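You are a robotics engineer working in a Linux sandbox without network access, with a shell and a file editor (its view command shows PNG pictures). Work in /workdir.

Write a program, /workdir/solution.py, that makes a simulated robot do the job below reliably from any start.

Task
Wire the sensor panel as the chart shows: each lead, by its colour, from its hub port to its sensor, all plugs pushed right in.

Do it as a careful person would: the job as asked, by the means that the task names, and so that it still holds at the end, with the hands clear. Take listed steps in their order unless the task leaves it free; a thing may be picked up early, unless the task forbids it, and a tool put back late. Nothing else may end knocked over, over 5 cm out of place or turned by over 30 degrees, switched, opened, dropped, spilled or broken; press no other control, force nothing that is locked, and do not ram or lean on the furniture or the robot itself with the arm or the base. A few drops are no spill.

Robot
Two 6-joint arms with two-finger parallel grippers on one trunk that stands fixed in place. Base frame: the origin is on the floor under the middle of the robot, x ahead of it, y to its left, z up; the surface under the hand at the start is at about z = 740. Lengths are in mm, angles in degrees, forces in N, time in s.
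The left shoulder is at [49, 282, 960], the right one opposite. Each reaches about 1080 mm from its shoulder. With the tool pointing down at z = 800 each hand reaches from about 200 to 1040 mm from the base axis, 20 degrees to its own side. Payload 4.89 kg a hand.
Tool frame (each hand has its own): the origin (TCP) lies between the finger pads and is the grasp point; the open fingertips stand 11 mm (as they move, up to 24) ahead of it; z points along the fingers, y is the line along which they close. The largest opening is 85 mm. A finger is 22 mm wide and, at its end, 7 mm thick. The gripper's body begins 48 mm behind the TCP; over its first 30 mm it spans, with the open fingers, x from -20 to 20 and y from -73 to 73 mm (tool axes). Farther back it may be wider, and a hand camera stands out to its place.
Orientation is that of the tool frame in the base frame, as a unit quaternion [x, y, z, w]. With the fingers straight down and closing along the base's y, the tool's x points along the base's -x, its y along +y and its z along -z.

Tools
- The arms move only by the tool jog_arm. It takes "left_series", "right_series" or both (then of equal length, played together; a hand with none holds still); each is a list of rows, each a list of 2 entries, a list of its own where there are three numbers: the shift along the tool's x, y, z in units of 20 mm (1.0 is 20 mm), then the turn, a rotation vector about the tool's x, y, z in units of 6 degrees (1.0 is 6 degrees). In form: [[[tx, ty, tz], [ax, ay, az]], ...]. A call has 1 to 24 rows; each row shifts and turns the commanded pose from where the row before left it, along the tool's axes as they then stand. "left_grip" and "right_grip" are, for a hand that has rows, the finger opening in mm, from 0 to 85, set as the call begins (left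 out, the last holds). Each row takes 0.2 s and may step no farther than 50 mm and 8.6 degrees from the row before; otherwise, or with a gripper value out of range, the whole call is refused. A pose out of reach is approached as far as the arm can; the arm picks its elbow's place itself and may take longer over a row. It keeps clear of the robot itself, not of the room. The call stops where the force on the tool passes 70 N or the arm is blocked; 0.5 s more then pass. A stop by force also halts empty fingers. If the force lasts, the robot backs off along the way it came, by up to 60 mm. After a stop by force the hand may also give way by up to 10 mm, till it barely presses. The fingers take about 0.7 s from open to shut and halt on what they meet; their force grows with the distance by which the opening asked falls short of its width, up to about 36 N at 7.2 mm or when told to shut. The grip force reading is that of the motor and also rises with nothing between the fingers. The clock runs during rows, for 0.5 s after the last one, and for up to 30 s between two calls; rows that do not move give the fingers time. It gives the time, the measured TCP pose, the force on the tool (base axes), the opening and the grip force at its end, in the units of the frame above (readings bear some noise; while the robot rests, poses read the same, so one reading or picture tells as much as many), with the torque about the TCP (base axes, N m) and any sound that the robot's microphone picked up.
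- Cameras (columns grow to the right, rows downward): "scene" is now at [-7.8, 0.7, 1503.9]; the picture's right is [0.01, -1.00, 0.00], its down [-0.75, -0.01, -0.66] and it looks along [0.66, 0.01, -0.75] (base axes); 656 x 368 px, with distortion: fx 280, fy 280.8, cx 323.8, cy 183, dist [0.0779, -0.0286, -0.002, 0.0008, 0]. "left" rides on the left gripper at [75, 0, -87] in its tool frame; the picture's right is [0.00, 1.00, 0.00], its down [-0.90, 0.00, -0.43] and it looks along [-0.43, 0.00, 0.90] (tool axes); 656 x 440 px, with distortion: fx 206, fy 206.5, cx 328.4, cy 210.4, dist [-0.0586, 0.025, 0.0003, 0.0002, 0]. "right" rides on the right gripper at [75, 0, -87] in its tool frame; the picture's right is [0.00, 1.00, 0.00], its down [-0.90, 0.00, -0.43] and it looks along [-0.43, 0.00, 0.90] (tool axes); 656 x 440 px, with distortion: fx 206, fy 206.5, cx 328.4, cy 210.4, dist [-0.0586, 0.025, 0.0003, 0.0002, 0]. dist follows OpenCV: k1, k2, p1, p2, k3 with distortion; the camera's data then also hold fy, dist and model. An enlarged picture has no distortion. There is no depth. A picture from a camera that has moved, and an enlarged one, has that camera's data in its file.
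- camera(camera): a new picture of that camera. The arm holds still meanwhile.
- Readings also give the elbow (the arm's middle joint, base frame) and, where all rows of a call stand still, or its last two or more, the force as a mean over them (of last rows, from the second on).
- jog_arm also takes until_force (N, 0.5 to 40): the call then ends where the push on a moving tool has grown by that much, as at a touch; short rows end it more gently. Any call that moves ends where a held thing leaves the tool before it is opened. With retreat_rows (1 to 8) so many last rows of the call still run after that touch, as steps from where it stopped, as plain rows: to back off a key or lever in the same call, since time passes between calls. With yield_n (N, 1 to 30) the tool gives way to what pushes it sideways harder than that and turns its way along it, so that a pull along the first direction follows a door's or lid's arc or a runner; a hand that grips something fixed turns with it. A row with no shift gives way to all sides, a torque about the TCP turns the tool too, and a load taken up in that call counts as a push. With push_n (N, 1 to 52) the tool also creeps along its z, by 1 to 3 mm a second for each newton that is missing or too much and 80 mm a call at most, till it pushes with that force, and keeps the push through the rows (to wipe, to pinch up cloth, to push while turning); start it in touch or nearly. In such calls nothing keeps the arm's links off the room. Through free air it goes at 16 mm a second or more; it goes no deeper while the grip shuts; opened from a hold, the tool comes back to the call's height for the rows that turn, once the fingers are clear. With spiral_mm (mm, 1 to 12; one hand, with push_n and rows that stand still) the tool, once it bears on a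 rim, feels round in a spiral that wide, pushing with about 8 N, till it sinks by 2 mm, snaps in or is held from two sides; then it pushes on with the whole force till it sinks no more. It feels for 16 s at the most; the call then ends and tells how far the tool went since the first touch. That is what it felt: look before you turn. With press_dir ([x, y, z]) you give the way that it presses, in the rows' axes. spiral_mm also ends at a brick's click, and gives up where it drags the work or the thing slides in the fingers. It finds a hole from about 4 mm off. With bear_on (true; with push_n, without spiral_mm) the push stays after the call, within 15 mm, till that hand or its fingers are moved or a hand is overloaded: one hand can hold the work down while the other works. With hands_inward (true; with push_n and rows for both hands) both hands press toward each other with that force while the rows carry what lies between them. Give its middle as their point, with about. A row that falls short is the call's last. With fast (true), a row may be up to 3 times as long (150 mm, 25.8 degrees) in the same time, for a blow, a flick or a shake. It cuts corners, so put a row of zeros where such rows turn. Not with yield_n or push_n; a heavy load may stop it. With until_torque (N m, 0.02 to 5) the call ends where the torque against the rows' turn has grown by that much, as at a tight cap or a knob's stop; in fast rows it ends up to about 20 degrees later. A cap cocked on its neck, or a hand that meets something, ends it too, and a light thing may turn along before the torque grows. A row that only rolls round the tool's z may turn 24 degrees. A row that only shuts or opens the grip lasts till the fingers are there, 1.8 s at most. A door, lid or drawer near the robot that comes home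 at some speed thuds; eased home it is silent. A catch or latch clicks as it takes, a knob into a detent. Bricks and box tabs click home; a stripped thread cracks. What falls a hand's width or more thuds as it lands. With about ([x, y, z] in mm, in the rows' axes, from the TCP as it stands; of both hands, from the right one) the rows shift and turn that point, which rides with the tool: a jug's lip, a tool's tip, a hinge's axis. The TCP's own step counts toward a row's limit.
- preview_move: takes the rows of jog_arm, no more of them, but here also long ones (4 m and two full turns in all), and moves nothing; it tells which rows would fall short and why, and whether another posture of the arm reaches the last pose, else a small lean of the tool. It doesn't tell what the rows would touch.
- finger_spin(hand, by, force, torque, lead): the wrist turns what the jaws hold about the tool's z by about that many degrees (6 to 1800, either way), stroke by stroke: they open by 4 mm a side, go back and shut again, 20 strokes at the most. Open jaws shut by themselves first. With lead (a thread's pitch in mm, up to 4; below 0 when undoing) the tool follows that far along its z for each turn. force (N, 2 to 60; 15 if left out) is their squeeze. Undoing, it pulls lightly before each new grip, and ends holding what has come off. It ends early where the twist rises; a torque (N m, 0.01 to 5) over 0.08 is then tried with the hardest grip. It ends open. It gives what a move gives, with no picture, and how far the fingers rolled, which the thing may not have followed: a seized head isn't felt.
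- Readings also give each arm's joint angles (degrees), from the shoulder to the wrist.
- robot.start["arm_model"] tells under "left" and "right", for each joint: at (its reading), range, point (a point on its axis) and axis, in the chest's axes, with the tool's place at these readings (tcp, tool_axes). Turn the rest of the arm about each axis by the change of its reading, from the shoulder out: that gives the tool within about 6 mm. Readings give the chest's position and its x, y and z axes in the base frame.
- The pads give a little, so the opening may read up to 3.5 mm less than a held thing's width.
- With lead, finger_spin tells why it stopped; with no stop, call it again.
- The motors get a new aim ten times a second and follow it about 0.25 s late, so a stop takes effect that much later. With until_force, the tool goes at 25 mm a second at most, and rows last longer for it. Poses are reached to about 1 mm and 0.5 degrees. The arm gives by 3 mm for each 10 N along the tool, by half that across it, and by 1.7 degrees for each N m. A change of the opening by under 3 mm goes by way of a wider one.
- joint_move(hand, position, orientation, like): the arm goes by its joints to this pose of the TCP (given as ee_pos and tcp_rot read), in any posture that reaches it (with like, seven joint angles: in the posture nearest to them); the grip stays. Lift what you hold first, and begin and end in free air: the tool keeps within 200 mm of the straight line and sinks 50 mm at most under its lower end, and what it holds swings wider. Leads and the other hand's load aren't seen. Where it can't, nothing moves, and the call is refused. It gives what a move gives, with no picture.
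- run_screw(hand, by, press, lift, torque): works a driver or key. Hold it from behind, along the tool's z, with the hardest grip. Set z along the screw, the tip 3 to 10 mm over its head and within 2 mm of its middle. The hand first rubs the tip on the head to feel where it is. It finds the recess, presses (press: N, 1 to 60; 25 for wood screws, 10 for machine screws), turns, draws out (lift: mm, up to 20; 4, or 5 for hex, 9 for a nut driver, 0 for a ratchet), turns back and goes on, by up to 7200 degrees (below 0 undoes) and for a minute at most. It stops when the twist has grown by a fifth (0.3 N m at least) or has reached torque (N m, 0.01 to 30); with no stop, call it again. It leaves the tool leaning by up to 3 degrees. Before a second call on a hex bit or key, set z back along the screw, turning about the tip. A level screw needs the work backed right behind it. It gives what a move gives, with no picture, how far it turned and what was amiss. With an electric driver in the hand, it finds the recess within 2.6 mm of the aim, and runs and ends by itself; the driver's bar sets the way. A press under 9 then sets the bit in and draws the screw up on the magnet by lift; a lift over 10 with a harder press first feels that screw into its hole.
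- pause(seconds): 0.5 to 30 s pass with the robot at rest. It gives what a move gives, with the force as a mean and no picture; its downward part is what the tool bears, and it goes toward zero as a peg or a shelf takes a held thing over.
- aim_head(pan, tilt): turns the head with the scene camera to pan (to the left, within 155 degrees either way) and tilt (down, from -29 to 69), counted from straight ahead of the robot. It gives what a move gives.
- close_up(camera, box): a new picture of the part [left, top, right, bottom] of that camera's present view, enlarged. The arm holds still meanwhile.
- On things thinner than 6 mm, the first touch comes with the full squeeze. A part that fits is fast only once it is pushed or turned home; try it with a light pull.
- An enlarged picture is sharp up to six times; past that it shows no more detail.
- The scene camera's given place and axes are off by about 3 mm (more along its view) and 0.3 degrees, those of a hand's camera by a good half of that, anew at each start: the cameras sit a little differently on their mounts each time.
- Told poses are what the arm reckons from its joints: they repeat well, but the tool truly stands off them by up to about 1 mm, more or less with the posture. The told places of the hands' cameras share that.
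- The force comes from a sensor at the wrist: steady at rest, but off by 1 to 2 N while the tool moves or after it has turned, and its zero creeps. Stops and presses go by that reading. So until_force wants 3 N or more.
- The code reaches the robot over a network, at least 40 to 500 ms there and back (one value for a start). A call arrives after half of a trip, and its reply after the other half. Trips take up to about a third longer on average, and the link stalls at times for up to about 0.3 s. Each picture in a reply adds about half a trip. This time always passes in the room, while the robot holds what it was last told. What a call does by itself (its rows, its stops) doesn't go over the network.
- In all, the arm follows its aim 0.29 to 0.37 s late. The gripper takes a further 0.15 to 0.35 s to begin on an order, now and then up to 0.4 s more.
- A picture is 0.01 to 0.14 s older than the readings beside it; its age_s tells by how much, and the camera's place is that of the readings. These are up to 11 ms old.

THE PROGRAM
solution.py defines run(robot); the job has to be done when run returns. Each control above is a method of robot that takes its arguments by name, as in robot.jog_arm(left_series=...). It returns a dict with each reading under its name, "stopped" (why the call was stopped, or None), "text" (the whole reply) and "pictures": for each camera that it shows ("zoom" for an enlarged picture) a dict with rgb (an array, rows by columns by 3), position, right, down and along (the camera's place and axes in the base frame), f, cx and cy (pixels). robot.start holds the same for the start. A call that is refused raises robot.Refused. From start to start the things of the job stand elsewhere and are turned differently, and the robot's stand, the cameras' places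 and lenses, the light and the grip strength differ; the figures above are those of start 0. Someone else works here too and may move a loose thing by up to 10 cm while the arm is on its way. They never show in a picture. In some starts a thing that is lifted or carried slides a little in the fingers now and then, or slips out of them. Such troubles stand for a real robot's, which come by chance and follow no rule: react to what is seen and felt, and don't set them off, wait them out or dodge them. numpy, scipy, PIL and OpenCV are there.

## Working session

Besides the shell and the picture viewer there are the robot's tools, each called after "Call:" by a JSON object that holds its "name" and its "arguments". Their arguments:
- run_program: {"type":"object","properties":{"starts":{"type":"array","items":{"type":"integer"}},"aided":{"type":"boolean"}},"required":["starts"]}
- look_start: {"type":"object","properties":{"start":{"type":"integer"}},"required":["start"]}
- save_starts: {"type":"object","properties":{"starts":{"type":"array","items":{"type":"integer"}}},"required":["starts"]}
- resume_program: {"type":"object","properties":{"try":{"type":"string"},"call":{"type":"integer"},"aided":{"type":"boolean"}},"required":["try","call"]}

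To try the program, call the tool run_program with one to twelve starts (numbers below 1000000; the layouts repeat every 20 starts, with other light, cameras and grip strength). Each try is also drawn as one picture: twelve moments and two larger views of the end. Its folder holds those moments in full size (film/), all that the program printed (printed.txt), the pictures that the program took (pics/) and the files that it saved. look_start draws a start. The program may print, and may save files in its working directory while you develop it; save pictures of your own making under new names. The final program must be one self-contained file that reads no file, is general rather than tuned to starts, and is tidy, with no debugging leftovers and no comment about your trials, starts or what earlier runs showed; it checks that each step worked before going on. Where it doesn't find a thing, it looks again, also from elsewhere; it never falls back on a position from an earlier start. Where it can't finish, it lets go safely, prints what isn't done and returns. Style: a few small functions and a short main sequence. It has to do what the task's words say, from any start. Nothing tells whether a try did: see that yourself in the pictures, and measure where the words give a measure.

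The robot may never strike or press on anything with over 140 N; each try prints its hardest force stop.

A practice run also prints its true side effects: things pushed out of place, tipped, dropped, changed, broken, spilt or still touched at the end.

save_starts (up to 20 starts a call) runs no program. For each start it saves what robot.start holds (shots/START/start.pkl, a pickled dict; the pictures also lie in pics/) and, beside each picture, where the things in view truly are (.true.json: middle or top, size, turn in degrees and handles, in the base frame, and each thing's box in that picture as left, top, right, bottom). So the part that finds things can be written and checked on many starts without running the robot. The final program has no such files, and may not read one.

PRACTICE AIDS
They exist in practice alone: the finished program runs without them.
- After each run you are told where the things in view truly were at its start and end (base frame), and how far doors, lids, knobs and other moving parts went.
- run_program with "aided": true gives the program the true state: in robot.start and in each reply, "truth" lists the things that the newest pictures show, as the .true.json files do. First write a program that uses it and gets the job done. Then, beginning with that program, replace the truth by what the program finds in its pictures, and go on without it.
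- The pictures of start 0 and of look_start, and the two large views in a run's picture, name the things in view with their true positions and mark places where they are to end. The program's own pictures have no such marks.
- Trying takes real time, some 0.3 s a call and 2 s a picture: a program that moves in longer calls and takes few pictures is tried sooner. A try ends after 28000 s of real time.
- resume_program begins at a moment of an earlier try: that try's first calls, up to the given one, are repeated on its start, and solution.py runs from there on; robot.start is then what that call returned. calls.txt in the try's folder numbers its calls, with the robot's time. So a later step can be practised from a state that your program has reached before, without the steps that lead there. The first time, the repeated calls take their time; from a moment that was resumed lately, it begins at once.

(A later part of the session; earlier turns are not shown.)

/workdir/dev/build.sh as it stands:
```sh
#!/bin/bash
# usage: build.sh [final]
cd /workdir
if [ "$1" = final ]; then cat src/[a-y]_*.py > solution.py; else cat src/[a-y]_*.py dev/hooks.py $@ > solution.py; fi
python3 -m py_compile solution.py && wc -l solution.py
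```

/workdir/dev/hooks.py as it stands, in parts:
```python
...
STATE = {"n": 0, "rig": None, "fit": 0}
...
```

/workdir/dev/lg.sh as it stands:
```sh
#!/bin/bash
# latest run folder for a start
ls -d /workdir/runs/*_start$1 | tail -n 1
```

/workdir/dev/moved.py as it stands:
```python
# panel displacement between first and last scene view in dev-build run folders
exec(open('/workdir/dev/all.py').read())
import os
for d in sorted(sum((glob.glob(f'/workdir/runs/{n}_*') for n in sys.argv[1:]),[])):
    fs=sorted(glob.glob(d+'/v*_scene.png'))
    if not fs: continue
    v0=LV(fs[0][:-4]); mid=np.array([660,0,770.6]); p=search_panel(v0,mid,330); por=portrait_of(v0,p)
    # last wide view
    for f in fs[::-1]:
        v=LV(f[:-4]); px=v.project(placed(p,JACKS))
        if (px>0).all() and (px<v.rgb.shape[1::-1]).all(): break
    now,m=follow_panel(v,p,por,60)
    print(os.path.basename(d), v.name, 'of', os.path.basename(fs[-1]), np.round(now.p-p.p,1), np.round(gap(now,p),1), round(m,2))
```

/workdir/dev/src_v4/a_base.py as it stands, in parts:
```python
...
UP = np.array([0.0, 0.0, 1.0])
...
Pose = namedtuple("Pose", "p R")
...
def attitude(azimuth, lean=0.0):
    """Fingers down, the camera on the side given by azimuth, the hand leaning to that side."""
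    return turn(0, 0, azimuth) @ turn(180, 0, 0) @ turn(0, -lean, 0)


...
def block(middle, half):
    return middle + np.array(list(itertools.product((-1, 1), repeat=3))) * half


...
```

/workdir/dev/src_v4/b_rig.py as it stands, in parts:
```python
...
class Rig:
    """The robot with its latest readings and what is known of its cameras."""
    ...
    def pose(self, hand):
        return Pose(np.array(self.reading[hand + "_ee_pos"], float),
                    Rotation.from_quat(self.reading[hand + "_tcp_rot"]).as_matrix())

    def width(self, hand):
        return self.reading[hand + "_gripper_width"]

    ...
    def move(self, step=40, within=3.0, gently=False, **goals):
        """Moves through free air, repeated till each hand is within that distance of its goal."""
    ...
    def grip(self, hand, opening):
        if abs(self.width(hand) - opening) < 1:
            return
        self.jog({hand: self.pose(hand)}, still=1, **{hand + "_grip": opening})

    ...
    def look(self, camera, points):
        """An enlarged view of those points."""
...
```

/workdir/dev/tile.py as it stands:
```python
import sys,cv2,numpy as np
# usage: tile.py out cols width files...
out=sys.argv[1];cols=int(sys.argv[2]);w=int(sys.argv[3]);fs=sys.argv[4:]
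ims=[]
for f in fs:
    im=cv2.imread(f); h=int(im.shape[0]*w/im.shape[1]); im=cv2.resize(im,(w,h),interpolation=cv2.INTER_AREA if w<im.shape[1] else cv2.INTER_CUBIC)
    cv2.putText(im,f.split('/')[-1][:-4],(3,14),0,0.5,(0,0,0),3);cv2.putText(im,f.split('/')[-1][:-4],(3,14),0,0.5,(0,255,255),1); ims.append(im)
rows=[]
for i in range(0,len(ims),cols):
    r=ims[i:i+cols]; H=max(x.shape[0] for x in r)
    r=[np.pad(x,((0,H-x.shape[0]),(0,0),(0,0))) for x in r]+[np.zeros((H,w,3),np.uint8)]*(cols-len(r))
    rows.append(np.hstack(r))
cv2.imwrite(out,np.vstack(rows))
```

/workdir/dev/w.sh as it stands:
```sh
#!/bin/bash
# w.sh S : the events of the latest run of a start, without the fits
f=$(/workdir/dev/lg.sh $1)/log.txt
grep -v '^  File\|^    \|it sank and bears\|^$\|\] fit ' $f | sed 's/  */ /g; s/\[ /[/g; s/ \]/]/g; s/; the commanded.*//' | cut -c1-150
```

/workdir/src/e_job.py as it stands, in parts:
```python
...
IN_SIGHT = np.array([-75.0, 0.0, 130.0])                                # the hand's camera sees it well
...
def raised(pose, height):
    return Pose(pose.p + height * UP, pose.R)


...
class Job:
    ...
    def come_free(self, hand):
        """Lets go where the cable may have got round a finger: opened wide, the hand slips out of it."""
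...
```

Call:
{"name": "run_program", "arguments": {"starts": [5,40,58,4], "aided": true}}

```text
start 5: the program ran to its end; ended at 1515 s after 947 calls; force stops 0; side effects: none; picture: runs/031_start5/film.png
truly, at the start (base frame, mm): blue sensor lead middle [638.0, 223.0, 742.0]; blue sensor plug middle [499.0, 231.0, 745.0], turned 87.0 degrees; blue sensor plug middle [777.0, 215.0, 745.0], turned -93.0 degrees; yellow sensor lead middle [592.0, -236.0, 742.0]; yellow sensor plug middle [453.0, -243.0, 745.0], turned 93.0 degrees; yellow sensor plug middle [731.0, -230.0, 745.0], turned -87.0 degrees; white sensor lead middle [607.0, 185.0, 742.0]; white sensor plug middle [468.0, 185.0, 745.0], turned 90.0 degrees; white sensor plug middle [747.0, 185.0, 745.0], turned -90.0 degrees; red sensor lead middle [584.0, -310.0, 742.0]; red sensor plug middle [445.0, -313.0, 745.0], turned 91.0 degrees; red sensor plug middle [724.0, -306.0, 745.0], turned -89.0 degrees; purple sensor lead middle [720.0, 269.0, 742.0]; purple sensor plug middle [581.0, 285.0, 745.0], turned 83.0 degrees; purple sensor plug middle [858.0, 252.0, 745.0], turned -97.0 degrees; green sensor lead middle [603.0, -274.0, 742.0]
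truly, at the end (base frame, mm): blue sensor lead middle [611.0, 40.0, 825.0]; blue sensor plug middle [582.0, 88.0, 782.0], turned 58.0 degrees; blue sensor plug middle [676.0, 27.0, 782.0], turned -120.0 degrees; yellow sensor lead middle [635.0, 115.0, 813.0]; yellow sensor plug middle [680.0, 117.0, 782.0], turned 151.0 degrees; yellow sensor plug middle [581.0, 54.0, 782.0], turned 83.0 degrees; white sensor lead middle [623.0, -33.0, 850.0]; white sensor plug middle [579.0, 20.0, 782.0], turned -10.0 degrees; white sensor plug middle [671.0, -63.0, 782.0], turned -118.0 degrees; red sensor lead middle [628.0, 7.0, 813.0]; red sensor plug middle [578.0, -13.0, 782.0], turned -23.0 degrees; red sensor plug middle [678.0, 72.0, 782.0], turned -127.0 degrees; purple sensor lead middle [604.0, -103.0, 828.0]; purple sensor plug middle [576.0, -47.0, 782.0], turned -12.0 degrees; purple sensor plug middle [667.0, -153.0, 781.0], turned -121.0 degrees; green sensor lead middle [616.0, -72.0, 827.0]
The yellow lead: induced afterL
The red lead: induced lift
The red lead: a plug has to be taken anew
The blue lead: induced afterL
The blue lead: a plug has to be taken anew
The green lead: induced carryR
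The white lead: induced dangle
The orange lead: induced hubL
The purple lead: induced carryL
All seven leads are plugged in.

start 40: the program ran to its end; ended at 3045 s after 1831 calls; force stops 0; side effects: none; picture: runs/031_start40/film.png
truly, at the start (base frame, mm): blue sensor lead middle [625.0, 179.0, 742.0]; blue sensor plug middle [486.0, 180.0, 745.0], turned 90.0 degrees; blue sensor plug middle [765.0, 179.0, 745.0], turned -90.0 degrees; yellow sensor lead middle [631.0, -279.0, 742.0]; yellow sensor plug middle [491.0, -273.0, 745.0], turned 87.0 degrees; yellow sensor plug middle [770.0, -286.0, 745.0], turned -93.0 degrees; white sensor lead middle [631.0, 138.0, 742.0]; white sensor plug middle [492.0, 147.0, 745.0], turned 86.0 degrees; white sensor plug middle [770.0, 129.0, 745.0], turned -94.0 degrees; red sensor lead middle [657.0, -414.0, 742.0]; red sensor plug middle [523.0, -376.0, 745.0], turned 74.0 degrees; red sensor plug middle [792.0, -451.0, 745.0], turned -106.0 degrees; purple sensor lead middle [728.0, 245.0, 742.0]; purple sensor plug middle [593.0, 212.0, 745.0], turned 104.0 degrees; purple sensor plug middle [864.0, 278.0, 745.0], turned -76.0 degrees; green sensor lead middle [694.0, -357.0, 742.0]
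truly, at the end (base frame, mm): blue sensor lead middle [656.0, -6.0, 852.0]; blue sensor plug middle [602.0, 26.0, 782.0], turned 9.0 degrees; blue sensor plug middle [695.0, -37.0, 782.0], turned -97.0 degrees; yellow sensor lead middle [655.0, 39.0, 817.0]; yellow sensor plug middle [700.0, 53.0, 782.0], turned 152.0 degrees; yellow sensor plug middle [600.0, -8.0, 782.0], turned -11.0 degrees; white sensor lead middle [663.0, -84.0, 846.0]; white sensor plug middle [598.0, -42.0, 782.0], turned 80.0 degrees; white sensor plug middle [690.0, -127.0, 782.0], turned -124.0 degrees; red sensor lead middle [647.0, -4.0, 820.0]; red sensor plug middle [697.0, 8.0, 782.0], turned 152.0 degrees; red sensor plug middle [596.0, -76.0, 782.0], turned 79.0 degrees; purple sensor lead middle [631.0, -168.0, 800.0]; purple sensor plug middle [685.0, -216.0, 782.0], turned 139.0 degrees; purple sensor plug middle [594.0, -110.0, 782.0], turned -18.0 degrees; green sensor lead middle [646.0, -84.0, 814.0]
ew
The orange lead: a hand cannot get where it is to go
The orange lead: a hand cannot get where it is to go
The orange lead: a hand cannot get where it is to go
The orange lead: a plug has to be taken anew
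The orange lead: the plug does not go in
The orange lead: the plug does not go in
The purple lead: induced hubL
The purple lead: a hand cannot get where it is to go
The purple lead: the plug is not where it was
The purple lead: the plug is not where it was
The purple lead: a plug has to be taken anew
The purple lead: the plug is not where it was
The purple lead: the plug is not where it was
The purple lead: the plug is not where it was
The purple lead: a plug has to be taken anew
The orange lead: stopped in row 4 (right hand): the force on the tool changed by as much as was asked; the commanded pose now lies on the row's line, as far along as the tool got
The orange lead: stopped in row 5 (right hand): the force on the tool changed by as much as was asked; the commanded pose now lies on the row's line, as far along as the tool got
The orange lead: stopped in row 4 (right hand): the force on the tool changed by as much as was asked; the commanded pose now lies on the row's line, as far along as the tool got
The orange lead: stopped in row 5 (right hand): the force on the tool changed by as much as was asked; the commanded pose now lies on the row's line, as far along as the tool got
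The orange lead: stopped in row 5 (right hand): the force on the tool changed by as much as was asked; the commanded pose now lies on the row's line, as far along as the tool got
The orange lead: stopped in row 4 (right hand): the force on the tool changed by as much as was asked; the commanded pose now lies on the row's line, as far along as the tool got
The orange lead: stopped in row 5 (right hand): the force on the tool changed by as much as was asked; the commanded pose now lies on the row's line, as far along as the tool got
The orange lead: stopped in row 5 (right hand): the force on the tool changed by as much as was asked; the commanded pose now lies on the row's line, as far along as the tool got
The orange lead: stopped in row 5 (right hand): the force on the tool changed by as much as was asked; the commanded pose now lies on the row's line, as far along as the tool got
The orange lead: stopped in row 5 (right hand): the force on the tool changed by as much as was asked; the commanded pose now lies on the row's line, as far along as the tool got
Not wired: orange

start 58: the program ran to its end; ended at 1397 s after 894 calls; force stops 0; side effects: none; picture: runs/031_start58/film.png
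truly, at the start (base frame, mm): blue sensor lead middle [851.0, 253.0, 742.0]; blue sensor plug middle [712.0, 262.0, 745.0], turned 86.0 degrees; blue sensor plug middle [990.0, 245.0, 745.0], turned -94.0 degrees; yellow sensor lead middle [741.0, -171.0, 742.0]; yellow sensor plug middle [602.0, -161.0, 745.0], turned 86.0 degrees; yellow sensor plug middle [880.0, -182.0, 745.0], turned -94.0 degrees; white sensor lead middle [773.0, 284.0, 743.0]; white sensor plug middle [631.0, 294.0, 745.0], turned 81.0 degrees; white sensor plug middle [907.0, 250.0, 745.0], turned -99.0 degrees; red sensor lead middle [763.0, -309.0, 742.0]; red sensor plug middle [633.0, -257.0, 745.0], turned 68.0 degrees; red sensor plug middle [892.0, -361.0, 745.0], turned -112.0 degrees; purple sensor lead middle [732.0, 337.0, 742.0]; purple sensor plug middle [592.0, 341.0, 745.0], turned 88.0 degrees; purple sensor plug middle [871.0, 333.0, 745.0], turned -92.0 degrees; green sensor lead middle [805.0, -243.0, 742.0]
truly, at the end (base frame, mm): blue sensor lead middle [706.0, 91.0, 832.0]; blue sensor plug middle [770.0, 83.0, 782.0], turned -97.0 degrees; blue sensor plug middle [677.0, 144.0, 782.0], turned 84.0 degrees; yellow sensor lead middle [721.0, 128.0, 805.0]; yellow sensor plug middle [775.0, 172.0, 782.0], turned -105.0 degrees; yellow sensor plug middle [675.0, 110.0, 782.0], turned -9.0 degrees; white sensor lead middle [715.0, 38.0, 818.0]; white sensor plug middle [674.0, 77.0, 782.0], turned -16.0 degrees; white sensor plug middle [766.0, -7.0, 782.0], turned -106.0 degrees; red sensor lead middle [730.0, 97.0, 816.0]; red sensor plug middle [772.0, 128.0, 781.0], turned 61.0 degrees; red sensor plug middle [672.0, 43.0, 782.0], turned -9.0 degrees; purple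 sensor lead middle [704.0, -54.0, 841.0]; purple sensor plug middle [670.0, 9.0, 782.0], turned 85.0 degrees; purple sensor plug middle [761.0, -97.0, 782.0], turned -120.0 degrees; green sensor lead middle [722.0, 22.0, 818.0]
The yellow lead: induced carryR
The red lead: induced dangle
The blue lead: induced hubL
The green lead: induced carryL
The white lead: induced afterL
The orange lead: induced lift
The purple lead: induced afterL
All seven leads are plugged in.

start 4: the program ran to its end; ended at 2021 s after 1118 calls; force stops 0; side effects: none; picture: runs/031_start4/film.png
truly, at the start (base frame, mm): blue sensor lead middle [628.0, 283.0, 742.0]; blue sensor plug middle [489.0, 271.0, 745.0], turned 95.0 degrees; blue sensor plug middle [767.0, 295.0, 745.0], turned -85.0 degrees; yellow sensor lead middle [657.0, -177.0, 742.0]; yellow sensor plug middle [518.0, -168.0, 745.0], turned 86.0 degrees; yellow sensor plug middle [797.0, -187.0, 745.0], turned -94.0 degrees; white sensor lead middle [612.0, 228.0, 742.0]; white sensor plug middle [473.0, 213.0, 745.0], turned 96.0 degrees; white sensor plug middle [751.0, 244.0, 745.0], turned -84.0 degrees; red sensor lead middle [589.0, -267.0, 742.0]; red sensor plug middle [450.0, -282.0, 745.0], turned 96.0 degrees; red sensor plug middle [727.0, -252.0, 745.0], turned -84.0 degrees; purple sensor lead middle [723.0, 321.0, 742.0]; purple sensor plug middle [584.0, 313.0, 745.0], turned 94.0 degrees; purple sensor plug middle [863.0, 330.0, 745.0], turned -86.0 degrees; green sensor lead middle [591.0, -208.0, 742.0]
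truly, at the end (base frame, mm): blue sensor lead middle [529.0, 97.0, 805.0]; blue sensor plug middle [486.0, 105.0, 782.0], turned 151.0 degrees; blue sensor plug middle [597.0, 102.0, 782.0], turned -119.0 degrees; yellow sensor lead middle [523.0, 131.0, 814.0]; yellow sensor plug middle [502.0, 75.0, 782.0], turned -167.0 degrees; yellow sensor plug middle [553.0, 180.0, 782.0], turned 152.0 degrees; white sensor lead middle [588.0, 44.0, 821.0]; white sensor plug middle [519.0, 45.0, 782.0], turned 81.0 degrees; white sensor plug middle [641.0, 23.0, 782.0], turned -32.0 degrees; red sensor lead middle [550.0, 92.0, 816.0]; red sensor plug middle [575.0, 141.0, 781.0], turned 151.0 degrees; red sensor plug middle [535.0, 16.0, 783.0], turned -17.0 degrees; purple sensor lead middle [614.0, -28.0, 821.0]; purple sensor plug middle [552.0, -14.0, 782.0], turned -158.0 degrees; purple sensor plug middle [685.0, -55.0, 782.0], turned 153.0 degrees; green sensor lead middle [600.0, 18.0, 823.0]
The yellow lead: induced hubL
The red lead: induced carryL
The blue lead: induced afterL
The green lead: induced lift
The white lead: a plug has to be taken anew
The white lead: induced afterL
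The white lead: the plug is not where it was
The white lead: the plug is not where it was
The white lead: the plug does not go in
The orange lead: induced carryR
The purple lead: induced dangle
The purple lead: the plug has slipped
All seven leads are plugged in.
```

```bash
cd /workdir; python3 dev/moved.py 031; dev/w.sh 40 | awk '/wire orange/{f=1} f' | grep -v 'let_go\|come_free\|> carry' | cut -c1-140 | head -90
```

```text
031_start4 v293_scene of v293_scene.png [-65.5   8.2   0. ] [66. 22.] 0.73
031_start40 v446_scene of v446_scene.png [0. 0. 0.] [0. 0.] 0.78
031_start5 v248_scene of v248_scene.png [0. 0. 0.] [0. 0.] 0.8
031_start58 v239_scene of v239_scene.png [0. 0. 0.] [0. 0.] 0.78
[1018s c632 p165] > wire orange
[1018s c634 p167] > pick orange
[1018s c637 p170] cand [767. 366.8 745.] 18 cost 2.3 7.3
[1018s c637 p170] cand [504.4 280.8 745.] 198 cost 0.0 5.0
[1042s c652 p174] width 10.8 40.9
[1048s c655 p174] > take_other_end orange
[1068s c667 p179] located [-0. 1.1 -3.2] [0. 0.1 -1.] pitch -4
[1068s c667 p179] INJECT orange dangle left
[1071s c668 p179] heard: thud
[1074s c670 p179] width 0.0 33.2
[1074s c670 p179] TROUBLE induced dangle
[1074s c670 p179] > recover orange False
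[1096s c685 p181] > pick orange
[1096s c688 p184] cand [489.5 280.2 745.] 345 cost 3.4 8.4
[1096s c688 p184] cand [592.9 232.3 745.] 29 cost 12.3 17.3
[1117s c699 p187] left hand out of reach, approached as far as the arm can: row 3 (row 3: the arm would meet the robot's body; short by 12.0
[1118s c700 p187] left hand out of reach, approached as far as the arm can: row 1 (row 1: the arm would meet the robot's body; short by 13.0
[1119s c701 p187] left hand out of reach, approached as far as the arm can: row 1 (row 1: the arm would meet the robot's body; short by 13.0
[1119s c701 p187] TROUBLE a hand cannot get where it is to go
[1119s c701 p187] > recover orange False
[1126s c705 p187] left hand out of reach, approached as far as the arm can: row 2 (row 2: the arm would meet the robot's body; short by 3.0 
[1127s c706 p187] left hand out of reach, approached as far as the arm can: row 1 (row 1: the arm would meet the robot's body; short by 12.0
[1128s c707 p187] left hand out of reach, approached as far as the arm can: row 1 (row 1: the arm would meet the robot's body; short by 25.0
[1141s c716 p189] > pick orange
[1141s c719 p192] cand [489.4 280.3 745.] 345 cost 7.5 8.5
[1141s c719 p192] cand [593.1 232.3 745.] 29 cost 12.2 17.2
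[1162s c729 p195] left hand out of reach, approached as far as the arm can: row 1 (row 1: the arm would meet the robot's body; short by 6.0 
[1163s c730 p195] left hand out of reach, approached as far as the arm can: row 1 (row 1: the arm would meet the robot's body; short by 14.0
[1164s c731 p195] left hand out of reach, approached as far as the arm can: row 1 (row 1: the arm would meet the robot's body; short by 14.0
[1164s c731 p195] TROUBLE a hand cannot get where it is to go
[1164s c731 p195] > recover orange False
[1170s c735 p195] left hand out of reach, approached as far as the arm can: row 2 (row 2: the arm would meet the robot's body; short by 8.0 
[1171s c736 p195] left hand out of reach, approached as far as the arm can: row 1 (row 1: the arm would meet the robot's body; short by 12.0
[1172s c737 p195] left hand out of reach, approached as far as the arm can: row 1 (row 1: the arm would meet the robot's body; short by 25.0
[1185s c746 p197] > pick orange
[1185s c749 p200] cand [489.3 280.3 745.] 345 cost 11.4 8.4
[1185s c749 p200] cand [593.1 232.4 745.] 29 cost 12.2 17.2
[1207s c762 p204] width 10.8 41.3
[1213s c765 p204] > take_other_end orange
[1234s c777 p209] located [-2.5 33.1 6.7] [0. 0.1 -1.] pitch -5
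[1245s c784 p211] width 11.9 41.0
[1248s c785 p211] TROUBLE a plug has to be taken anew
[1248s c785 p211] > recover orange True
[1261s c793 p211] > lift_clear right
[1267s c795 p211] > lay_down right
[1286s c808 p213] > pick orange
[1286s c814 p219] cand [519.2 -395.6 745.] 133 cost 20.6 5.6
[1286s c814 p219] cand [744.5 -399.3 745.] 258 cost 8.0 13.0
[1307s c825 p222] width 11.6 40.5
[1312s c828 p222] > take_other_end orange
[1331s c839 p227] located [-25. 2. 22.5] [-0.4 0.3 -0.9] pitch 26
[1346s c847 p230] located [-2.9 -24.1 21.5] [-0.3 -0.4 -0.9] pitch -6
[1358s c855 p232] width 12.7 41.0
[1371s c862 p233] left hand out of reach, approached as far as the arm can: row 3 (row 3: joint 3 at its end (1 is at the shoulder); short b
[1372s c863 p233] left hand out of reach, approached as far as the arm can: row 1 (row 1: joint 3 at its end (1 is at the shoulder); short b
[1373s c864 p233] left hand out of reach, approached as far as the arm can: row 1 (row 1: joint 3 at its end (1 is at the shoulder); short b
[1373s c864 p233] TROUBLE a hand cannot get where it is to go
[1373s c864 p233] > recover orange False
[1388s c872 p233] > lift_clear right
[1393s c874 p233] > take_other_end orange
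[1410s c885 p238] located [-23.6 2.4 21.1] [-0.4 0.2 -0.9] pitch 25
[1426s c893 p241] located [0.1 -24.4 18.5] [-0.2 -0.4 -0.9] pitch -6
[1439s c901 p243] width 12.7 40.6
[1453s c909 p244] left hand out of reach, approached as far as the arm can: row 3 (row 3: joint 3 at its end (1 is at the shoulder); short b
[1454s c910 p244] left hand out of reach, approached as far as the arm can: row 1 (row 1: joint 3 at its end (1 is at the shoulder); short b
[1455s c911 p244] left hand out of reach, approached as far as the arm can: row 1 (row 1: joint 3 at its end (1 is at the shoulder); short b
[1455s c911 p244] TROUBLE a hand cannot get where it is to go
[1455s c911 p244] > recover orange False
[1469s c918 p244] > lift_clear right
[1474s c920 p244] > take_other_end orange
[1491s c931 p249] located [-23.3 1.8 19.6] [-0.4 0.2 -0.9] pitch 25
[1509s c939 p252] located [0.6 -24.9 19.3] [-0.3 -0.4 -0.9] pitch -4
[1521s c947 p254] width 12.7 40.2
[1534s c955 p255] left hand out of reach, approached as far as the arm can: row 3 (row 3: joint 3 at its end (1 is at the shoulder); short b
[1535s c956 p255] left hand out of reach, approached as far as the arm can: row 1 (row 1: joint 3 at its end (1 is at the shoulder); short b
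[1536s c957 p255] left hand out of reach, approached as far as the arm can: row 1 (row 1: joint 3 at its end (1 is at the shoulder); short b
[1536s c957 p255] TROUBLE a hand cannot get where it is to go
[1536s c957 p255] > recover orange False
[1550s c964 p255] > lift_clear right
[1555s c966 p255] > take_other_end orange
[1574s c978 p260] located [-25.5 0.9 19.1] [-0.3 0.2 -0.9] pitch 23
[1589s c986 p263] located [-1.9 -23.3 19.2] [-0.2 -0.4 -0.9] pitch -5
[1602s c995 p265] width 12.4 41.0
[1606s c996 p265] TROUBLE a plug has to be taken anew
[1606s c996 p265] > recover orange True
[1619s c1004 p265] > lift_clear left
[1625s c1006 p265] > lay_down left
[1644s c1019 p267] > pick orange
[1644s c1023 p271] cand [525.6 232.7 745.] 202 cost 1.0 6.0
[1644s c1023 p271] cand [705.7 194.4 745.] 268 cost 6.7 11.7
```

```bash
cd /workdir && dev/w.sh 4 | awk '/wire white/{f=1} f' | grep -v '> carry' | cut -c1-140 | head -90; dev/w.sh 4 | grep panel
```

```text
[957s c533 p143] > wire white
[957s c535 p145] > pick white
[957s c538 p148] cand [737.6 240. 745.9] 9 cost 16.1 21.1
[957s c538 p148] cand [462.3 212.7 745.9] 189 cost 20.4 5.4
[981s c550 p152] width 10.8 31.4
[987s c553 p152] > take_other_end white
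[1009s c565 p157] located [-11. -1.4 -5.7] [0.1 -0.1 -1.] pitch -2
[1024s c574 p159] width 10.8 32.1
[1026s c575 p159] TROUBLE a plug has to be taken anew
[1026s c575 p159] > recover white False
[1029s c576 p159] > come_free left
[1036s c580 p159] > let_go left
[1041s c583 p159] > lift_clear right
[1048s c585 p159] > take_other_end white
[1068s c596 p164] located [-31.9 -9.5 0.7] [-0.3 -0.1 -1.] pitch 7
[1081s c604 p166] width 11.2 31.9
[1089s c607 p166] > plug_in white 11
[1093s c612 p168] jack [-0.4 1.2 0.] 0.94
[1102s c616 p168] tip [-0.2 1. -14.1] [1.1 -1.2 1.6] heard: snap
[1102s c616 p168] > let_go right
[1110s c620 p168] INJECT white afterL left
[1112s c621 p168] heard: thud
[1116s c623 p168] width 0.0 26.4
[1116s c623 p168] TROUBLE induced afterL
[1116s c623 p168] > recover white False
[1118s c624 p168] > come_free left
[1125s c628 p168] > let_go left
[1130s c631 p168] > come_free right
[1135s c634 p168] > let_go right
[1140s c639 p170] > unplug 11
[1155s c644 p170] width 10.8 32.1
[1157s c645 p170] heard: pop
[1157s c645 p170] > lift_clear right
[1164s c647 p170] > take_other_end white
[1180s c656 p174] TROUBLE the plug is not where it was
[1180s c656 p174] > recover white False
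[1184s c657 p174] > come_free left
[1187s c659 p174] > let_go left
[1194s c662 p174] > lift_clear right
[1197s c664 p174] > take_other_end white
[1214s c673 p178] TROUBLE the plug is not where it was
[1214s c673 p178] > recover white True
[1218s c674 p178] > come_free left
[1220s c676 p178] > let_go left
[1227s c679 p178] > lift_clear right
[1230s c681 p178] > lay_down right
[1239s c685 p178] > come_free right
[1246s c689 p178] > let_go right
[1251s c694 p180] > pick white
[1251s c698 p184] cand [461.7 -257.5 745.9] 172 cost 4.9 5.9
[1251s c698 p184] cand [643.6 -229.2 745.9] 265 cost 25.2 10.2
[1275s c709 p187] width 11.2 32.0
[1281s c712 p187] > take_other_end white
[1302s c723 p192] located [-29.1 -12.1 24.3] [-0.1 -0.4 -0.9] pitch -16
[1318s c731 p195] located [10.7 -30.3 24.3] [0.5 -0. -0.9] pitch -21
[1330s c737 p197] width 11.2 32.3
[1338s c740 p197] > plug_in white 11
[1342s c745 p199] jack [-0.6 1.1 0.] 1.09
[1364s c749 p199] the right tool went since the first touch: [-2.7, -2.8, -2.0]
[1364s c749 p199] tip [-3.1 -3. -9.4] [-3.2 -6.4 11.] 
[1367s c753 p201] jack [-0.4 1.5 0.] 0.98
[1385s c755 p201] tip [-2.2 -2.9 -10.3] [-1.7 -7.2 3.] 
[1386s c756 p201] TROUBLE the plug does not go in
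[1386s c756 p201] > recover white False
[1389s c757 p201] > come_free right
[1396s c761 p201] > let_go right
[1402s c764 p201] > lift_clear left
[1407s c766 p201] > take_other_end white
[1426s c777 p206] located [-24.4 13.9 12.3] [-0.5 0.4 -0.8] pitch 6
[1441s c786 p208] width 11.5 31.5
[1449s c789 p208] > plug_in white 11
[1452s c794 p210] jack [-0.4 1.4 0.] 0.84
[1463s c798 p210] tip [-0.7 -0.1 -13.6] [1.1 -0.9 1.6] heard: snap
[1463s c798 p210] > let_go right
[1472s c802 p210] > plug_in white 2
[1476s c807 p212] jack [0.5 -0.1 0.] 1.96
[1483s c809 p212] tip [0.5 -1.2 -15.4] [1.1 0.4 3.4] heard: snap
[1483s c809 p212] > let_go left
[1491s c813 p212] > wire orange
[1491s c815 p214] > pick orange
[1491s c818 p217] cand [485.8 383.5 745.9] 175 cost 1.5 6.5
[1491s c818 p217] cand [758.3 361.1 745.9] 355 cost 22.9 27.9
[1518s c832 p221] width 10.8 31.9
[1523s c835 p221] > take_other_end orange
[1545s c847 p226] located [-11.2 -2.2 -5.8] [-0. 0.1 -1.] pitch -2
[1557s c853 p228] width 11.2 31.8
[1564s c856 p228] INJECT orange carryR right
[1570s c859 p228] width 0.0 25.7
[1570s c859 p228] TROUBLE induced carryR
[1570s c859 p228] > recover orange False
[179s c106 p31] panel [65.2 22.] 0.95
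```

```bash
cd /workdir && dev/w.sh 4 | head -32 | cut -c1-170;  d=$(dev/lg.sh 4); sed -n '88,107p' $d/calls.txt | tr '\n' ';'; python3 dev/tile.py dev/t.png 3 620 $d/v011_scene.png $d/v029_left.png $d/v030_left.png $d/v031_scene.png $d/v032_scene.png $d/film/02_*.png; ls $d/v02[789]*png $d/v03[0-3]*png $d/film
```

```text
[0s c3 p0] > survey
[43s c30 p12] > wire yellow
[43s c32 p14] > pick yellow
[43s c36 p18] cand [794.3 -187.1 745.4] 356 cost 2.1 7.1
[43s c36 p18] cand [521.8 -168.8 745.4] 176 cost -0.7 4.3
[71s c46 p21] width 11.2 31.8
[77s c49 p21] > take_other_end yellow
[98s c60 p26] located [5.3 -1.3 -1.] [-0. 0. -1.] pitch 2
[112s c68 p28] width 10.8 32.1
[114s c69 p28] > carry 7
[121s c71 p28] > plug_in yellow 7
[124s c76 p30] jack [-0.5 0.6 0.] 0.78
[134s c80 p30] tip [0.2 1.5 -14.6] [-0.5 -7. 3.4] heard: snap
[134s c80 p30] > let_go right
[142s c84 p30] > plug_in yellow 1
[148s c87 p30] INJECT yellow hubL left
[153s c90 p30] width 0.9 30.7
[153s c90 p30] TROUBLE induced hubL
[153s c90 p30] > recover yellow False
[156s c91 p30] > come_free left
[163s c95 p30] > let_go left
[168s c98 p30] heard: pop, thud, thud
[170s c99 p30] > come_free right
[174s c102 p30] > let_go right
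[179s c106 p31] panel [65.2 22.] 0.95
[179s c107 p32] jack [-3.1 -1.8 0.] 1.73
[179s c107 p32] > pick yellow
[179s c110 p35] cand [446.9 410.2 745.9] 325 cost 5.5 10.5
[179s c110 p35] cand [456.2 492.2 745.9] 225 cost 1.6 6.6
[202s c122 p39] width 12.4 31.8
[208s c125 p39] > take_other_end yellow
[228s c136 p44] located [-36.7 -13.5 18.8] [-0.4 -0.2 -0.9] pitch 23
88 149.6 s jog_arm;89 151.4 s pause;90 153.2 s jog_arm;91 156.0 s pause;92 157.7 s jog_arm;93 158.7 s jog_arm;94 161.2 s jog_arm;95 162.9 s jog_arm;96 164.6 s jog_arm;97 166.0 s jog_arm;98 168.5 s jog_arm;99 169.6 s jog_arm;100 170.7 s jog_arm;101 172.7 s jog_arm;102 174.4 s jog_arm;103 176.3 s jog_arm;104 177.3 s jog_arm;105 178.8 s jog_arm;106 179.1 s close_up;107 181.5 s close_up;/workdir/runs/031_start4/v027_left.png
/workdir/runs/031_start4/v028_left.png
/workdir/runs/031_start4/v029_right.png
/workdir/runs/031_start4/v030_right.png
/workdir/runs/031_start4/v031_scene.png
/workdir/runs/031_start4/v032_scene.png
/workdir/runs/031_start4/v033_scene.png

/workdir/runs/031_start4/film:
00_0s.png
01_43s.png
02_109s.png
03_182s.png
04_289s.png
05_449s.png
06_698s.png
07_858s.png
08_1063s.png
09_1314s.png
10_1711s.png
11_2021s.png[ WARN:0@0.014] global loadsave.cpp:275 findDecoder imread_('/workdir/runs/031_start4/v029_left.png'): can't open/read file: check file path/integrity
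Traceback (most recent call last):
  File "/workdir/dev/tile.py", line 6, in <module>
    im=cv2.imread(f); h=int(im.shape[0]*w/im.shape[1]); im=cv2.resize(im,(w,h),interpolation=cv2.INTER_AREA if w<im.shape[1] else cv2.INTER_CUBIC)
                            ^^^^^^^^
AttributeError: 'NoneType' object has no attribute 'shape'
```

```bash
cd /workdir && dev/w.sh 40 | awk '/c1019 /{f=1} f' | grep -v 'let_go\|come_free\|> carry\|out of reach\|> recover\|> lift_clear' | cut -c1-120 | head -75
```

```text
[1644s c1019 p267] > pick orange
[1644s c1023 p271] cand [525.6 232.7 745.] 202 cost 1.0 6.0
[1644s c1023 p271] cand [705.7 194.4 745.] 268 cost 6.7 11.7
[1644s c1023 p271] cand [705.4 185.6 745.] 263 cost 6.6 11.6
[1667s c1036 p275] width 11.6 40.7
[1672s c1039 p275] > take_other_end orange
[1690s c1050 p280] located [-51.4 -1.6 32.4] [0.3 0.4 -0.9] pitch -30
[1706s c1058 p283] located [-2.9 49.7 32.3] [0.4 -0.2 -0.9] pitch -8
[1720s c1067 p285] width 11.9 40.0
[1730s c1070 p285] > plug_in orange 12
[1733s c1075 p287] jack [-0.2 0.6 0.] 1.02
[1747s c1079 p287] tip [-2. -3.4 -11.5] [0. -0.2 2.1] heard: snap
[1754s c1083 p287] > plug_in orange 6
[1758s c1088 p289] jack [0.1 -0.4 0.] 1.4
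[1769s c1092 p289] tip [-2.9 1.1 -6.9] [0.1 -1.9 1.6] 
[1772s c1096 p291] jack [0.8 -0.2 0.] 1.31
[1787s c1098 p291] tip [-3.3 1. -6.6] [-1.3 -2.7 1.1] 
[1788s c1099 p291] TROUBLE the plug does not go in
[1811s c1115 p293] > unplug 12
[1826s c1120 p293] width 11.9 41.0
[1828s c1121 p293] heard: pop
[1833s c1123 p293] > take_other_end orange
[1851s c1134 p298] located [-34.5 -9.7 26.2] [0.5 -0.5 -0.7] pitch -49
[1865s c1142 p301] located [3.7 -30.4 26.6] [0.6 0.4 -0.7] pitch -8
[1879s c1152 p303] width 11.6 40.8
[1886s c1155 p303] > plug_in orange 12
[1890s c1160 p305] jack [0. 0.6 0.] 1.14
[1896s c1162 p305] tip [0.3 0.9 -14.2] [0. 1. 1.6] heard: snap
[1903s c1166 p305] > plug_in orange 6
[1908s c1171 p307] jack [0.9 -0.2 0.] 1.32
[1917s c1173 p307] tip [7.3 1.1 -15.5] [0.2 -1.2 1.1] 
[1919s c1177 p309] jack [0.4 0. 0.] 1.67
[1941s c1181 p309] the left tool went since the first touch: [-7.6, 8.3, -3.2]
[1941s c1181 p309] tip [-3.1 8.6 -15.4] [-0.3 -6.1 8.2] 
[1942s c1182 p309] TROUBLE the plug does not go in
[1966s c1196 p309] > wire purple
[1966s c1198 p311] > pick purple
[1966s c1201 p314] cand [860.2 283.6 745.] 14 cost 2.1 7.1
[1966s c1201 p314] cand [591.4 217.3 745.] 194 cost 0.2 5.2
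[1988s c1216 p318] width 11.1 40.5
[1993s c1219 p318] > take_other_end purple
[2011s c1230 p323] located [-8.8 -1.9 -1.1] [0. 0. -1.] pitch -2
[2021s c1236 p325] width 10.8 40.5
[2029s c1239 p325] > plug_in purple 13
[2032s c1244 p327] jack [0.2 1.1 0.] 1.12
[2039s c1247 p327] tip [-0.4 -0.1 -14.] [-0.5 0.5 1.2] heard: snap
[2046s c1251 p327] > plug_in purple 4
[2050s c1254 p327] INJECT purple hubL left
[2055s c1257 p327] width 10.5 41.5
[2055s c1257 p327] TROUBLE induced hubL
[2067s c1264 p327] > plug_in purple 4
[2070s c1269 p329] jack [3.2 -2.1 0.] 0.81
[2073s c1272 p329] TROUBLE a hand cannot get where it is to go
[2095s c1287 p331] > unplug 13
[2109s c1292 p331] width 10.8 41.0
[2111s c1293 p331] heard: pop
[2116s c1295 p331] > take_other_end purple
[2136s c1307 p336] located [-39.8 -16.7 10.3] [-0.1 -0.7 -0.7] pitch -32
[2152s c1315 p339] located [0.9 -34.7 18.9] [-0.3 1. -0.1] pitch 83
[2158s c1320 p340] TROUBLE the plug is not where it was
[2177s c1329 p340] > take_other_end purple
[2196s c1341 p345] located [-43.7 -12.1 11.6] [-0.3 -0.6 -0.7] pitch -19
[2213s c1349 p348] located [2.6 -37.2 19.2] [-0.3 0.9 -0.3] pitch 70
[2220s c1354 p349] TROUBLE the plug is not where it was
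[2239s c1363 p349] > lay_down right
[2258s c1376 p351] > pick purple
[2258s c1380 p355] cand [566.5 -400.8 745.] 324 cost 2.9 7.9
[2258s c1380 p355] cand [709. -332.1 745.] 256 cost 25.4 10.4
[2279s c1391 p358] width 11.9 40.8
[2285s c1394 p358] > take_other_end purple
[2302s c1405 p363] located [7.3 -42.6 15.3] [-0.6 -0.2 -0.7] pitch 20
[2319s c1413 p366] located [42. 4.2 14.] [0.2 -0.7 -0.7] pitch -40
[2329s c1419 p368] width 11.9 40.6
[2332s c1420 p368] TROUBLE a plug has to be taken anew
[2350s c1430 p368] > take_other_end purple
```

```bash
cd /workdir && cp -r src dev/src_v5 && cat > dev/diag1.py <<'EOF'

def run(robot):
    job = Job(robot); rig = job.rig
    STATE["rig"] = rig
    tool = rig.pose("left")
    axes = attitude(250, 35)
    rig.move(right=Pose(tool.p - axes @ IN_SIGHT * 1.8 + 80 * UP, axes))
    rig.grip("right", 85)
    def snap():
        print(rig.pose("left").p, rig.reading["left_contact_force"], rig.width("left"), rig.heard)
        rig.look("right", block(rig.pose("left").p + [0, 0, 0], 90))
        rig.look("left", block(rig.pose("left").p, 60))
    snap()
    _jog = Rig.jog
    def jog(self, goals, *a, **k):
        r = _jog(self, goals, *a, **k)
        snap()
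        return r
    Rig.jog = jog
    Job.park = lambda *a: None
    job.come_free("left")
EOF
dev/build.sh dev/diag1.py
```

```text
999 solution.py
```

Call:
{"name": "resume_program", "arguments": {"try": "031_start4", "call": 91}}

```text
start 4: the program ran to its end; ended at 178 s after 25 calls; force stops 0; side effects: sw yellow lead b is still touched; sw yellow lead is still touched; picture: runs/032_start4/film.png
truly, at the start (base frame, mm): blue sensor lead middle [628.0, 283.0, 742.0]; blue sensor plug middle [489.0, 271.0, 745.0], turned 95.0 degrees; blue sensor plug middle [767.0, 295.0, 745.0], turned -85.0 degrees; yellow sensor lead middle [657.0, -177.0, 742.0]; yellow sensor plug middle [518.0, -168.0, 745.0], turned 86.0 degrees; yellow sensor plug middle [797.0, -187.0, 745.0], turned -94.0 degrees; white sensor lead middle [612.0, 228.0, 742.0]; white sensor plug middle [473.0, 213.0, 745.0], turned 96.0 degrees; white sensor plug middle [751.0, 244.0, 745.0], turned -84.0 degrees; red sensor lead middle [589.0, -267.0, 742.0]; red sensor plug middle [450.0, -282.0, 745.0], turned 96.0 degrees; red sensor plug middle [727.0, -252.0, 745.0], turned -84.0 degrees; purple sensor lead middle [723.0, 321.0, 742.0]; purple sensor plug middle [584.0, 313.0, 745.0], turned 94.0 degrees; purple sensor plug middle [863.0, 330.0, 745.0], turned -86.0 degrees; green sensor lead middle [591.0, -208.0, 742.0]
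truly, at the end (base frame, mm): blue sensor lead middle [628.0, 283.0, 742.0]; blue sensor plug middle [489.0, 271.0, 745.0], turned 95.0 degrees; blue sensor plug middle [767.0, 295.0, 745.0], turned -85.0 degrees; yellow sensor lead middle [544.0, 166.0, 919.0]; yellow sensor plug middle [598.0, 180.0, 782.0], turned 166.0 degrees; yellow sensor plug middle [460.0, 142.0, 1001.0], turned 93.0 degrees; white sensor lead middle [612.0, 228.0, 742.0]; white sensor plug middle [473.0, 213.0, 745.0], turned 96.0 degrees; white sensor plug middle [751.0, 244.0, 745.0], turned -84.0 degrees; red sensor lead middle [589.0, -267.0, 742.0]; red sensor plug middle [450.0, -282.0, 745.0], turned 96.0 degrees; red sensor plug middle [727.0, -252.0, 745.0], turned -84.0 degrees; purple sensor lead middle [723.0, 321.0, 742.0]; purple sensor plug middle [584.0, 313.0, 745.0], turned 94.0 degrees; purple sensor plug middle [863.0, 330.0, 745.0], turned -86.0 degrees; green sensor lead middle [591.0, -208.0, 742.0]
[573.7  96.8 822.2] [-1.4, -1.3, 0.5] 0.9 
[573.7  96.8 822.2] [-1.1, -1.0, -0.1] 19.5 
[573.8  97.  824.5] [-1.0, -0.9, -0.6] 19.5 
[573.9  97.  824.6] [-1.0, -1.0, -0.4] 84.9 
[534.7 104.  869.1] [-1.4, -1.2, 0.0] 84.9 
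[495.8 110.2 913.5] [1.6, -1.2, -2.2] 84.9 
[496.3 110.8 985.6] [3.7, 0.4, -10.4] 84.0
```

```bash
cd /workdir && d=runs/032_start4; python3 dev/tile.py dev/t.png 4 480 $d/v001_right.png $d/v007_right.png $d/v009_right.png $d/v013_right.png $d/v002_left.png $d/v008_left.png $d/v010_left.png $d/v014_left.png
```

```text
(no output)
```

View /workdir/dev/t.png

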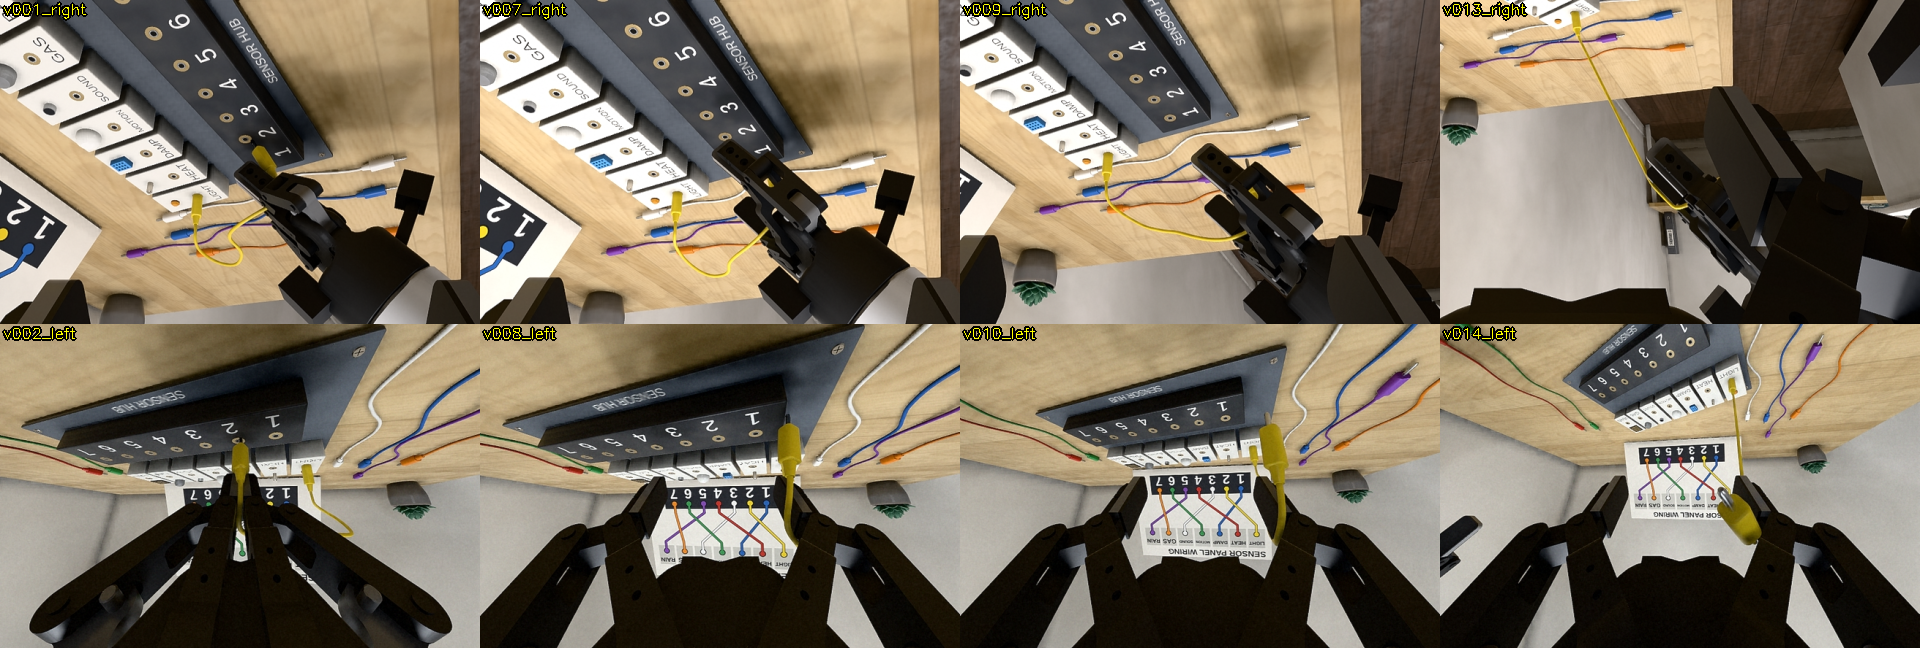

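```bash
cd /workdir && cat > dev/diag1.py <<'EOF'

def run(robot):
    job = Job(robot); rig = job.rig
    STATE["rig"] = rig
    tool = rig.pose("left")
    axes = attitude(250, 35)
    rig.move(right=Pose(tool.p - axes @ IN_SIGHT * 1.8 + 80 * UP, axes))
    rig.grip("right", 85)
    def snap():
        print(rig.pose("left").p, rig.reading["left_contact_force"], rig.width("left"), rig.heard)
        rig.look("right", block(rig.pose("left").p + [0, 0, 0], 70))
        rig.look("left", block(rig.pose("left").p, 60))
    rig.grip("left", 20)
    rig.grip("left", 85)
    for lean in (15, -15):
        rig.jog({"left": Pose(tool.p, attitude(170, lean))})
        snap()
    for i in range(2):
        rig.jog({"left": raised(rig.pose("left"), 60)}, until_force=4)
        snap()
EOF
dev/build.sh dev/diag1.py; grep -h -B3 'TROUBLE the plug has slipped\|TROUBLE.*left the tool\|TROUBLE.*slip' runs/020_start10/log.txt runs/021_start3/log.txt | cut -c1-260 | head -12; grep -h TROUBLE runs/019*/log.txt runs/020*/log.txt runs/021*/log.txt | cut -c1-200 | head -20
```

```text
998 solution.py
[788s c451 p137] width 11.2 20.7
[791s c452 p137] > carry 13
[792s c453 p137]    stopped in row 3 (left hand): the held thing left the tool
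[792s c453 p137] TROUBLE stopped in row 3 (left hand): the held thing left the tool; the commanded pose is now the measured one
--
[789s c487 p155] width 10.8 33.0
[791s c488 p155] > carry 13
[794s c489 p155]    stopped in row 11 (left hand): the held thing left the tool
[794s c489 p155] TROUBLE stopped in row 11 (left hand): the held thing left the tool; the commanded pose is now the measured one
[356s c231 p71] TROUBLE a hand cannot get where it is to go
[382s c250 p76] TROUBLE a hand cannot get where it is to go
[410s c269 p81] TROUBLE a hand cannot get where it is to go
[437s c288 p86] TROUBLE a hand cannot get where it is to go
[465s c307 p91] TROUBLE a hand cannot get where it is to go
[491s c326 p96] TROUBLE a hand cannot get where it is to go
[521s c345 p101] TROUBLE a hand cannot get where it is to go
[550s c364 p106] TROUBLE a hand cannot get where it is to go
[66s c49 p19] TROUBLE stopped in row 11 (right hand): the held thing left the tool; the commanded pose is now the measured one
[149s c99 p32] TROUBLE stopped in row 17 (right hand): the held thing left the tool; the commanded pose is now the measured one
[313s c167 p48] TROUBLE the plug does not go in
[346s c185 p48] TROUBLE a hand cannot get where it is to go
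[356s c192 p48] TROUBLE a hand cannot get where it is to go
[367s c199 p48] TROUBLE a hand cannot get where it is to go
[378s c206 p48] TROUBLE a hand cannot get where it is to go
[388s c213 p48] TROUBLE a hand cannot get where it is to go
[792s c453 p137] TROUBLE stopped in row 3 (left hand): the held thing left the tool; the commanded pose is now the measured one
[176s c88 p30] TROUBLE the plug does not go in
[308s c147 p44] TROUBLE the plug does not go in
[444s c203 p58] TROUBLE the plug does not go in
```

Call:
{"name": "resume_program", "arguments": {"try": "031_start4", "call": 91}}

```text
start 4: the program ran to its end; ended at 179 s after 19 calls; force stops 0; side effects: sw yellow lead b is still touched; sw yellow lead is still touched; picture: runs/033_start4/film.png
truly, at the start (base frame, mm): blue sensor lead middle [628.0, 283.0, 742.0]; blue sensor plug middle [489.0, 271.0, 745.0], turned 95.0 degrees; blue sensor plug middle [767.0, 295.0, 745.0], turned -85.0 degrees; yellow sensor lead middle [657.0, -177.0, 742.0]; yellow sensor plug middle [518.0, -168.0, 745.0], turned 86.0 degrees; yellow sensor plug middle [797.0, -187.0, 745.0], turned -94.0 degrees; white sensor lead middle [612.0, 228.0, 742.0]; white sensor plug middle [473.0, 213.0, 745.0], turned 96.0 degrees; white sensor plug middle [751.0, 244.0, 745.0], turned -84.0 degrees; red sensor lead middle [589.0, -267.0, 742.0]; red sensor plug middle [450.0, -282.0, 745.0], turned 96.0 degrees; red sensor plug middle [727.0, -252.0, 745.0], turned -84.0 degrees; purple sensor lead middle [723.0, 321.0, 742.0]; purple sensor plug middle [584.0, 313.0, 745.0], turned 94.0 degrees; purple sensor plug middle [863.0, 330.0, 745.0], turned -86.0 degrees; green sensor lead middle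 [591.0, -208.0, 742.0]
truly, at the end (base frame, mm): blue sensor lead middle [628.0, 283.0, 742.0]; blue sensor plug middle [489.0, 271.0, 745.0], turned 95.0 degrees; blue sensor plug middle [767.0, 295.0, 745.0], turned -85.0 degrees; yellow sensor lead middle [630.0, 155.0, 905.0]; yellow sensor plug middle [674.0, 170.0, 782.0], turned 150.0 degrees; yellow sensor plug middle [568.0, 138.0, 918.0], turned 32.0 degrees; white sensor lead middle [612.0, 228.0, 742.0]; white sensor plug middle [473.0, 213.0, 745.0], turned 96.0 degrees; white sensor plug middle [751.0, 244.0, 745.0], turned -84.0 degrees; red sensor lead middle [589.0, -267.0, 742.0]; red sensor plug middle [450.0, -282.0, 745.0], turned 96.0 degrees; red sensor plug middle [727.0, -252.0, 745.0], turned -84.0 degrees; purple sensor lead middle [723.0, 321.0, 742.0]; purple sensor plug middle [584.0, 313.0, 745.0], turned 94.0 degrees; purple sensor plug middle [863.0, 330.0, 745.0], turned -86.0 degrees; green sensor lead middle [591.0, -208.0, 742.0]
[574.1  96.5 821.7] [-0.1, -1.3, 0.5] 84.9 
[573.6  96.7 822.1] [0.8, -0.6, 0.9] 84.9 
[574.4  97.5 882.5] [-0.1, 0.2, -0.2] 84.9 
[574.   97.5 942.7] [-0.5, -0.1, -0.7] 84.9
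```

```bash
cd /workdir; d=runs/033_start4; python3 dev/tile.py dev/t.png 4 480 $d/v001_right.png $d/v003_right.png $d/v005_right.png $d/v007_right.png $d/v002_left.png $d/v004_left.png $d/v006_left.png $d/v008_left.png
```

```text
(no output)
```

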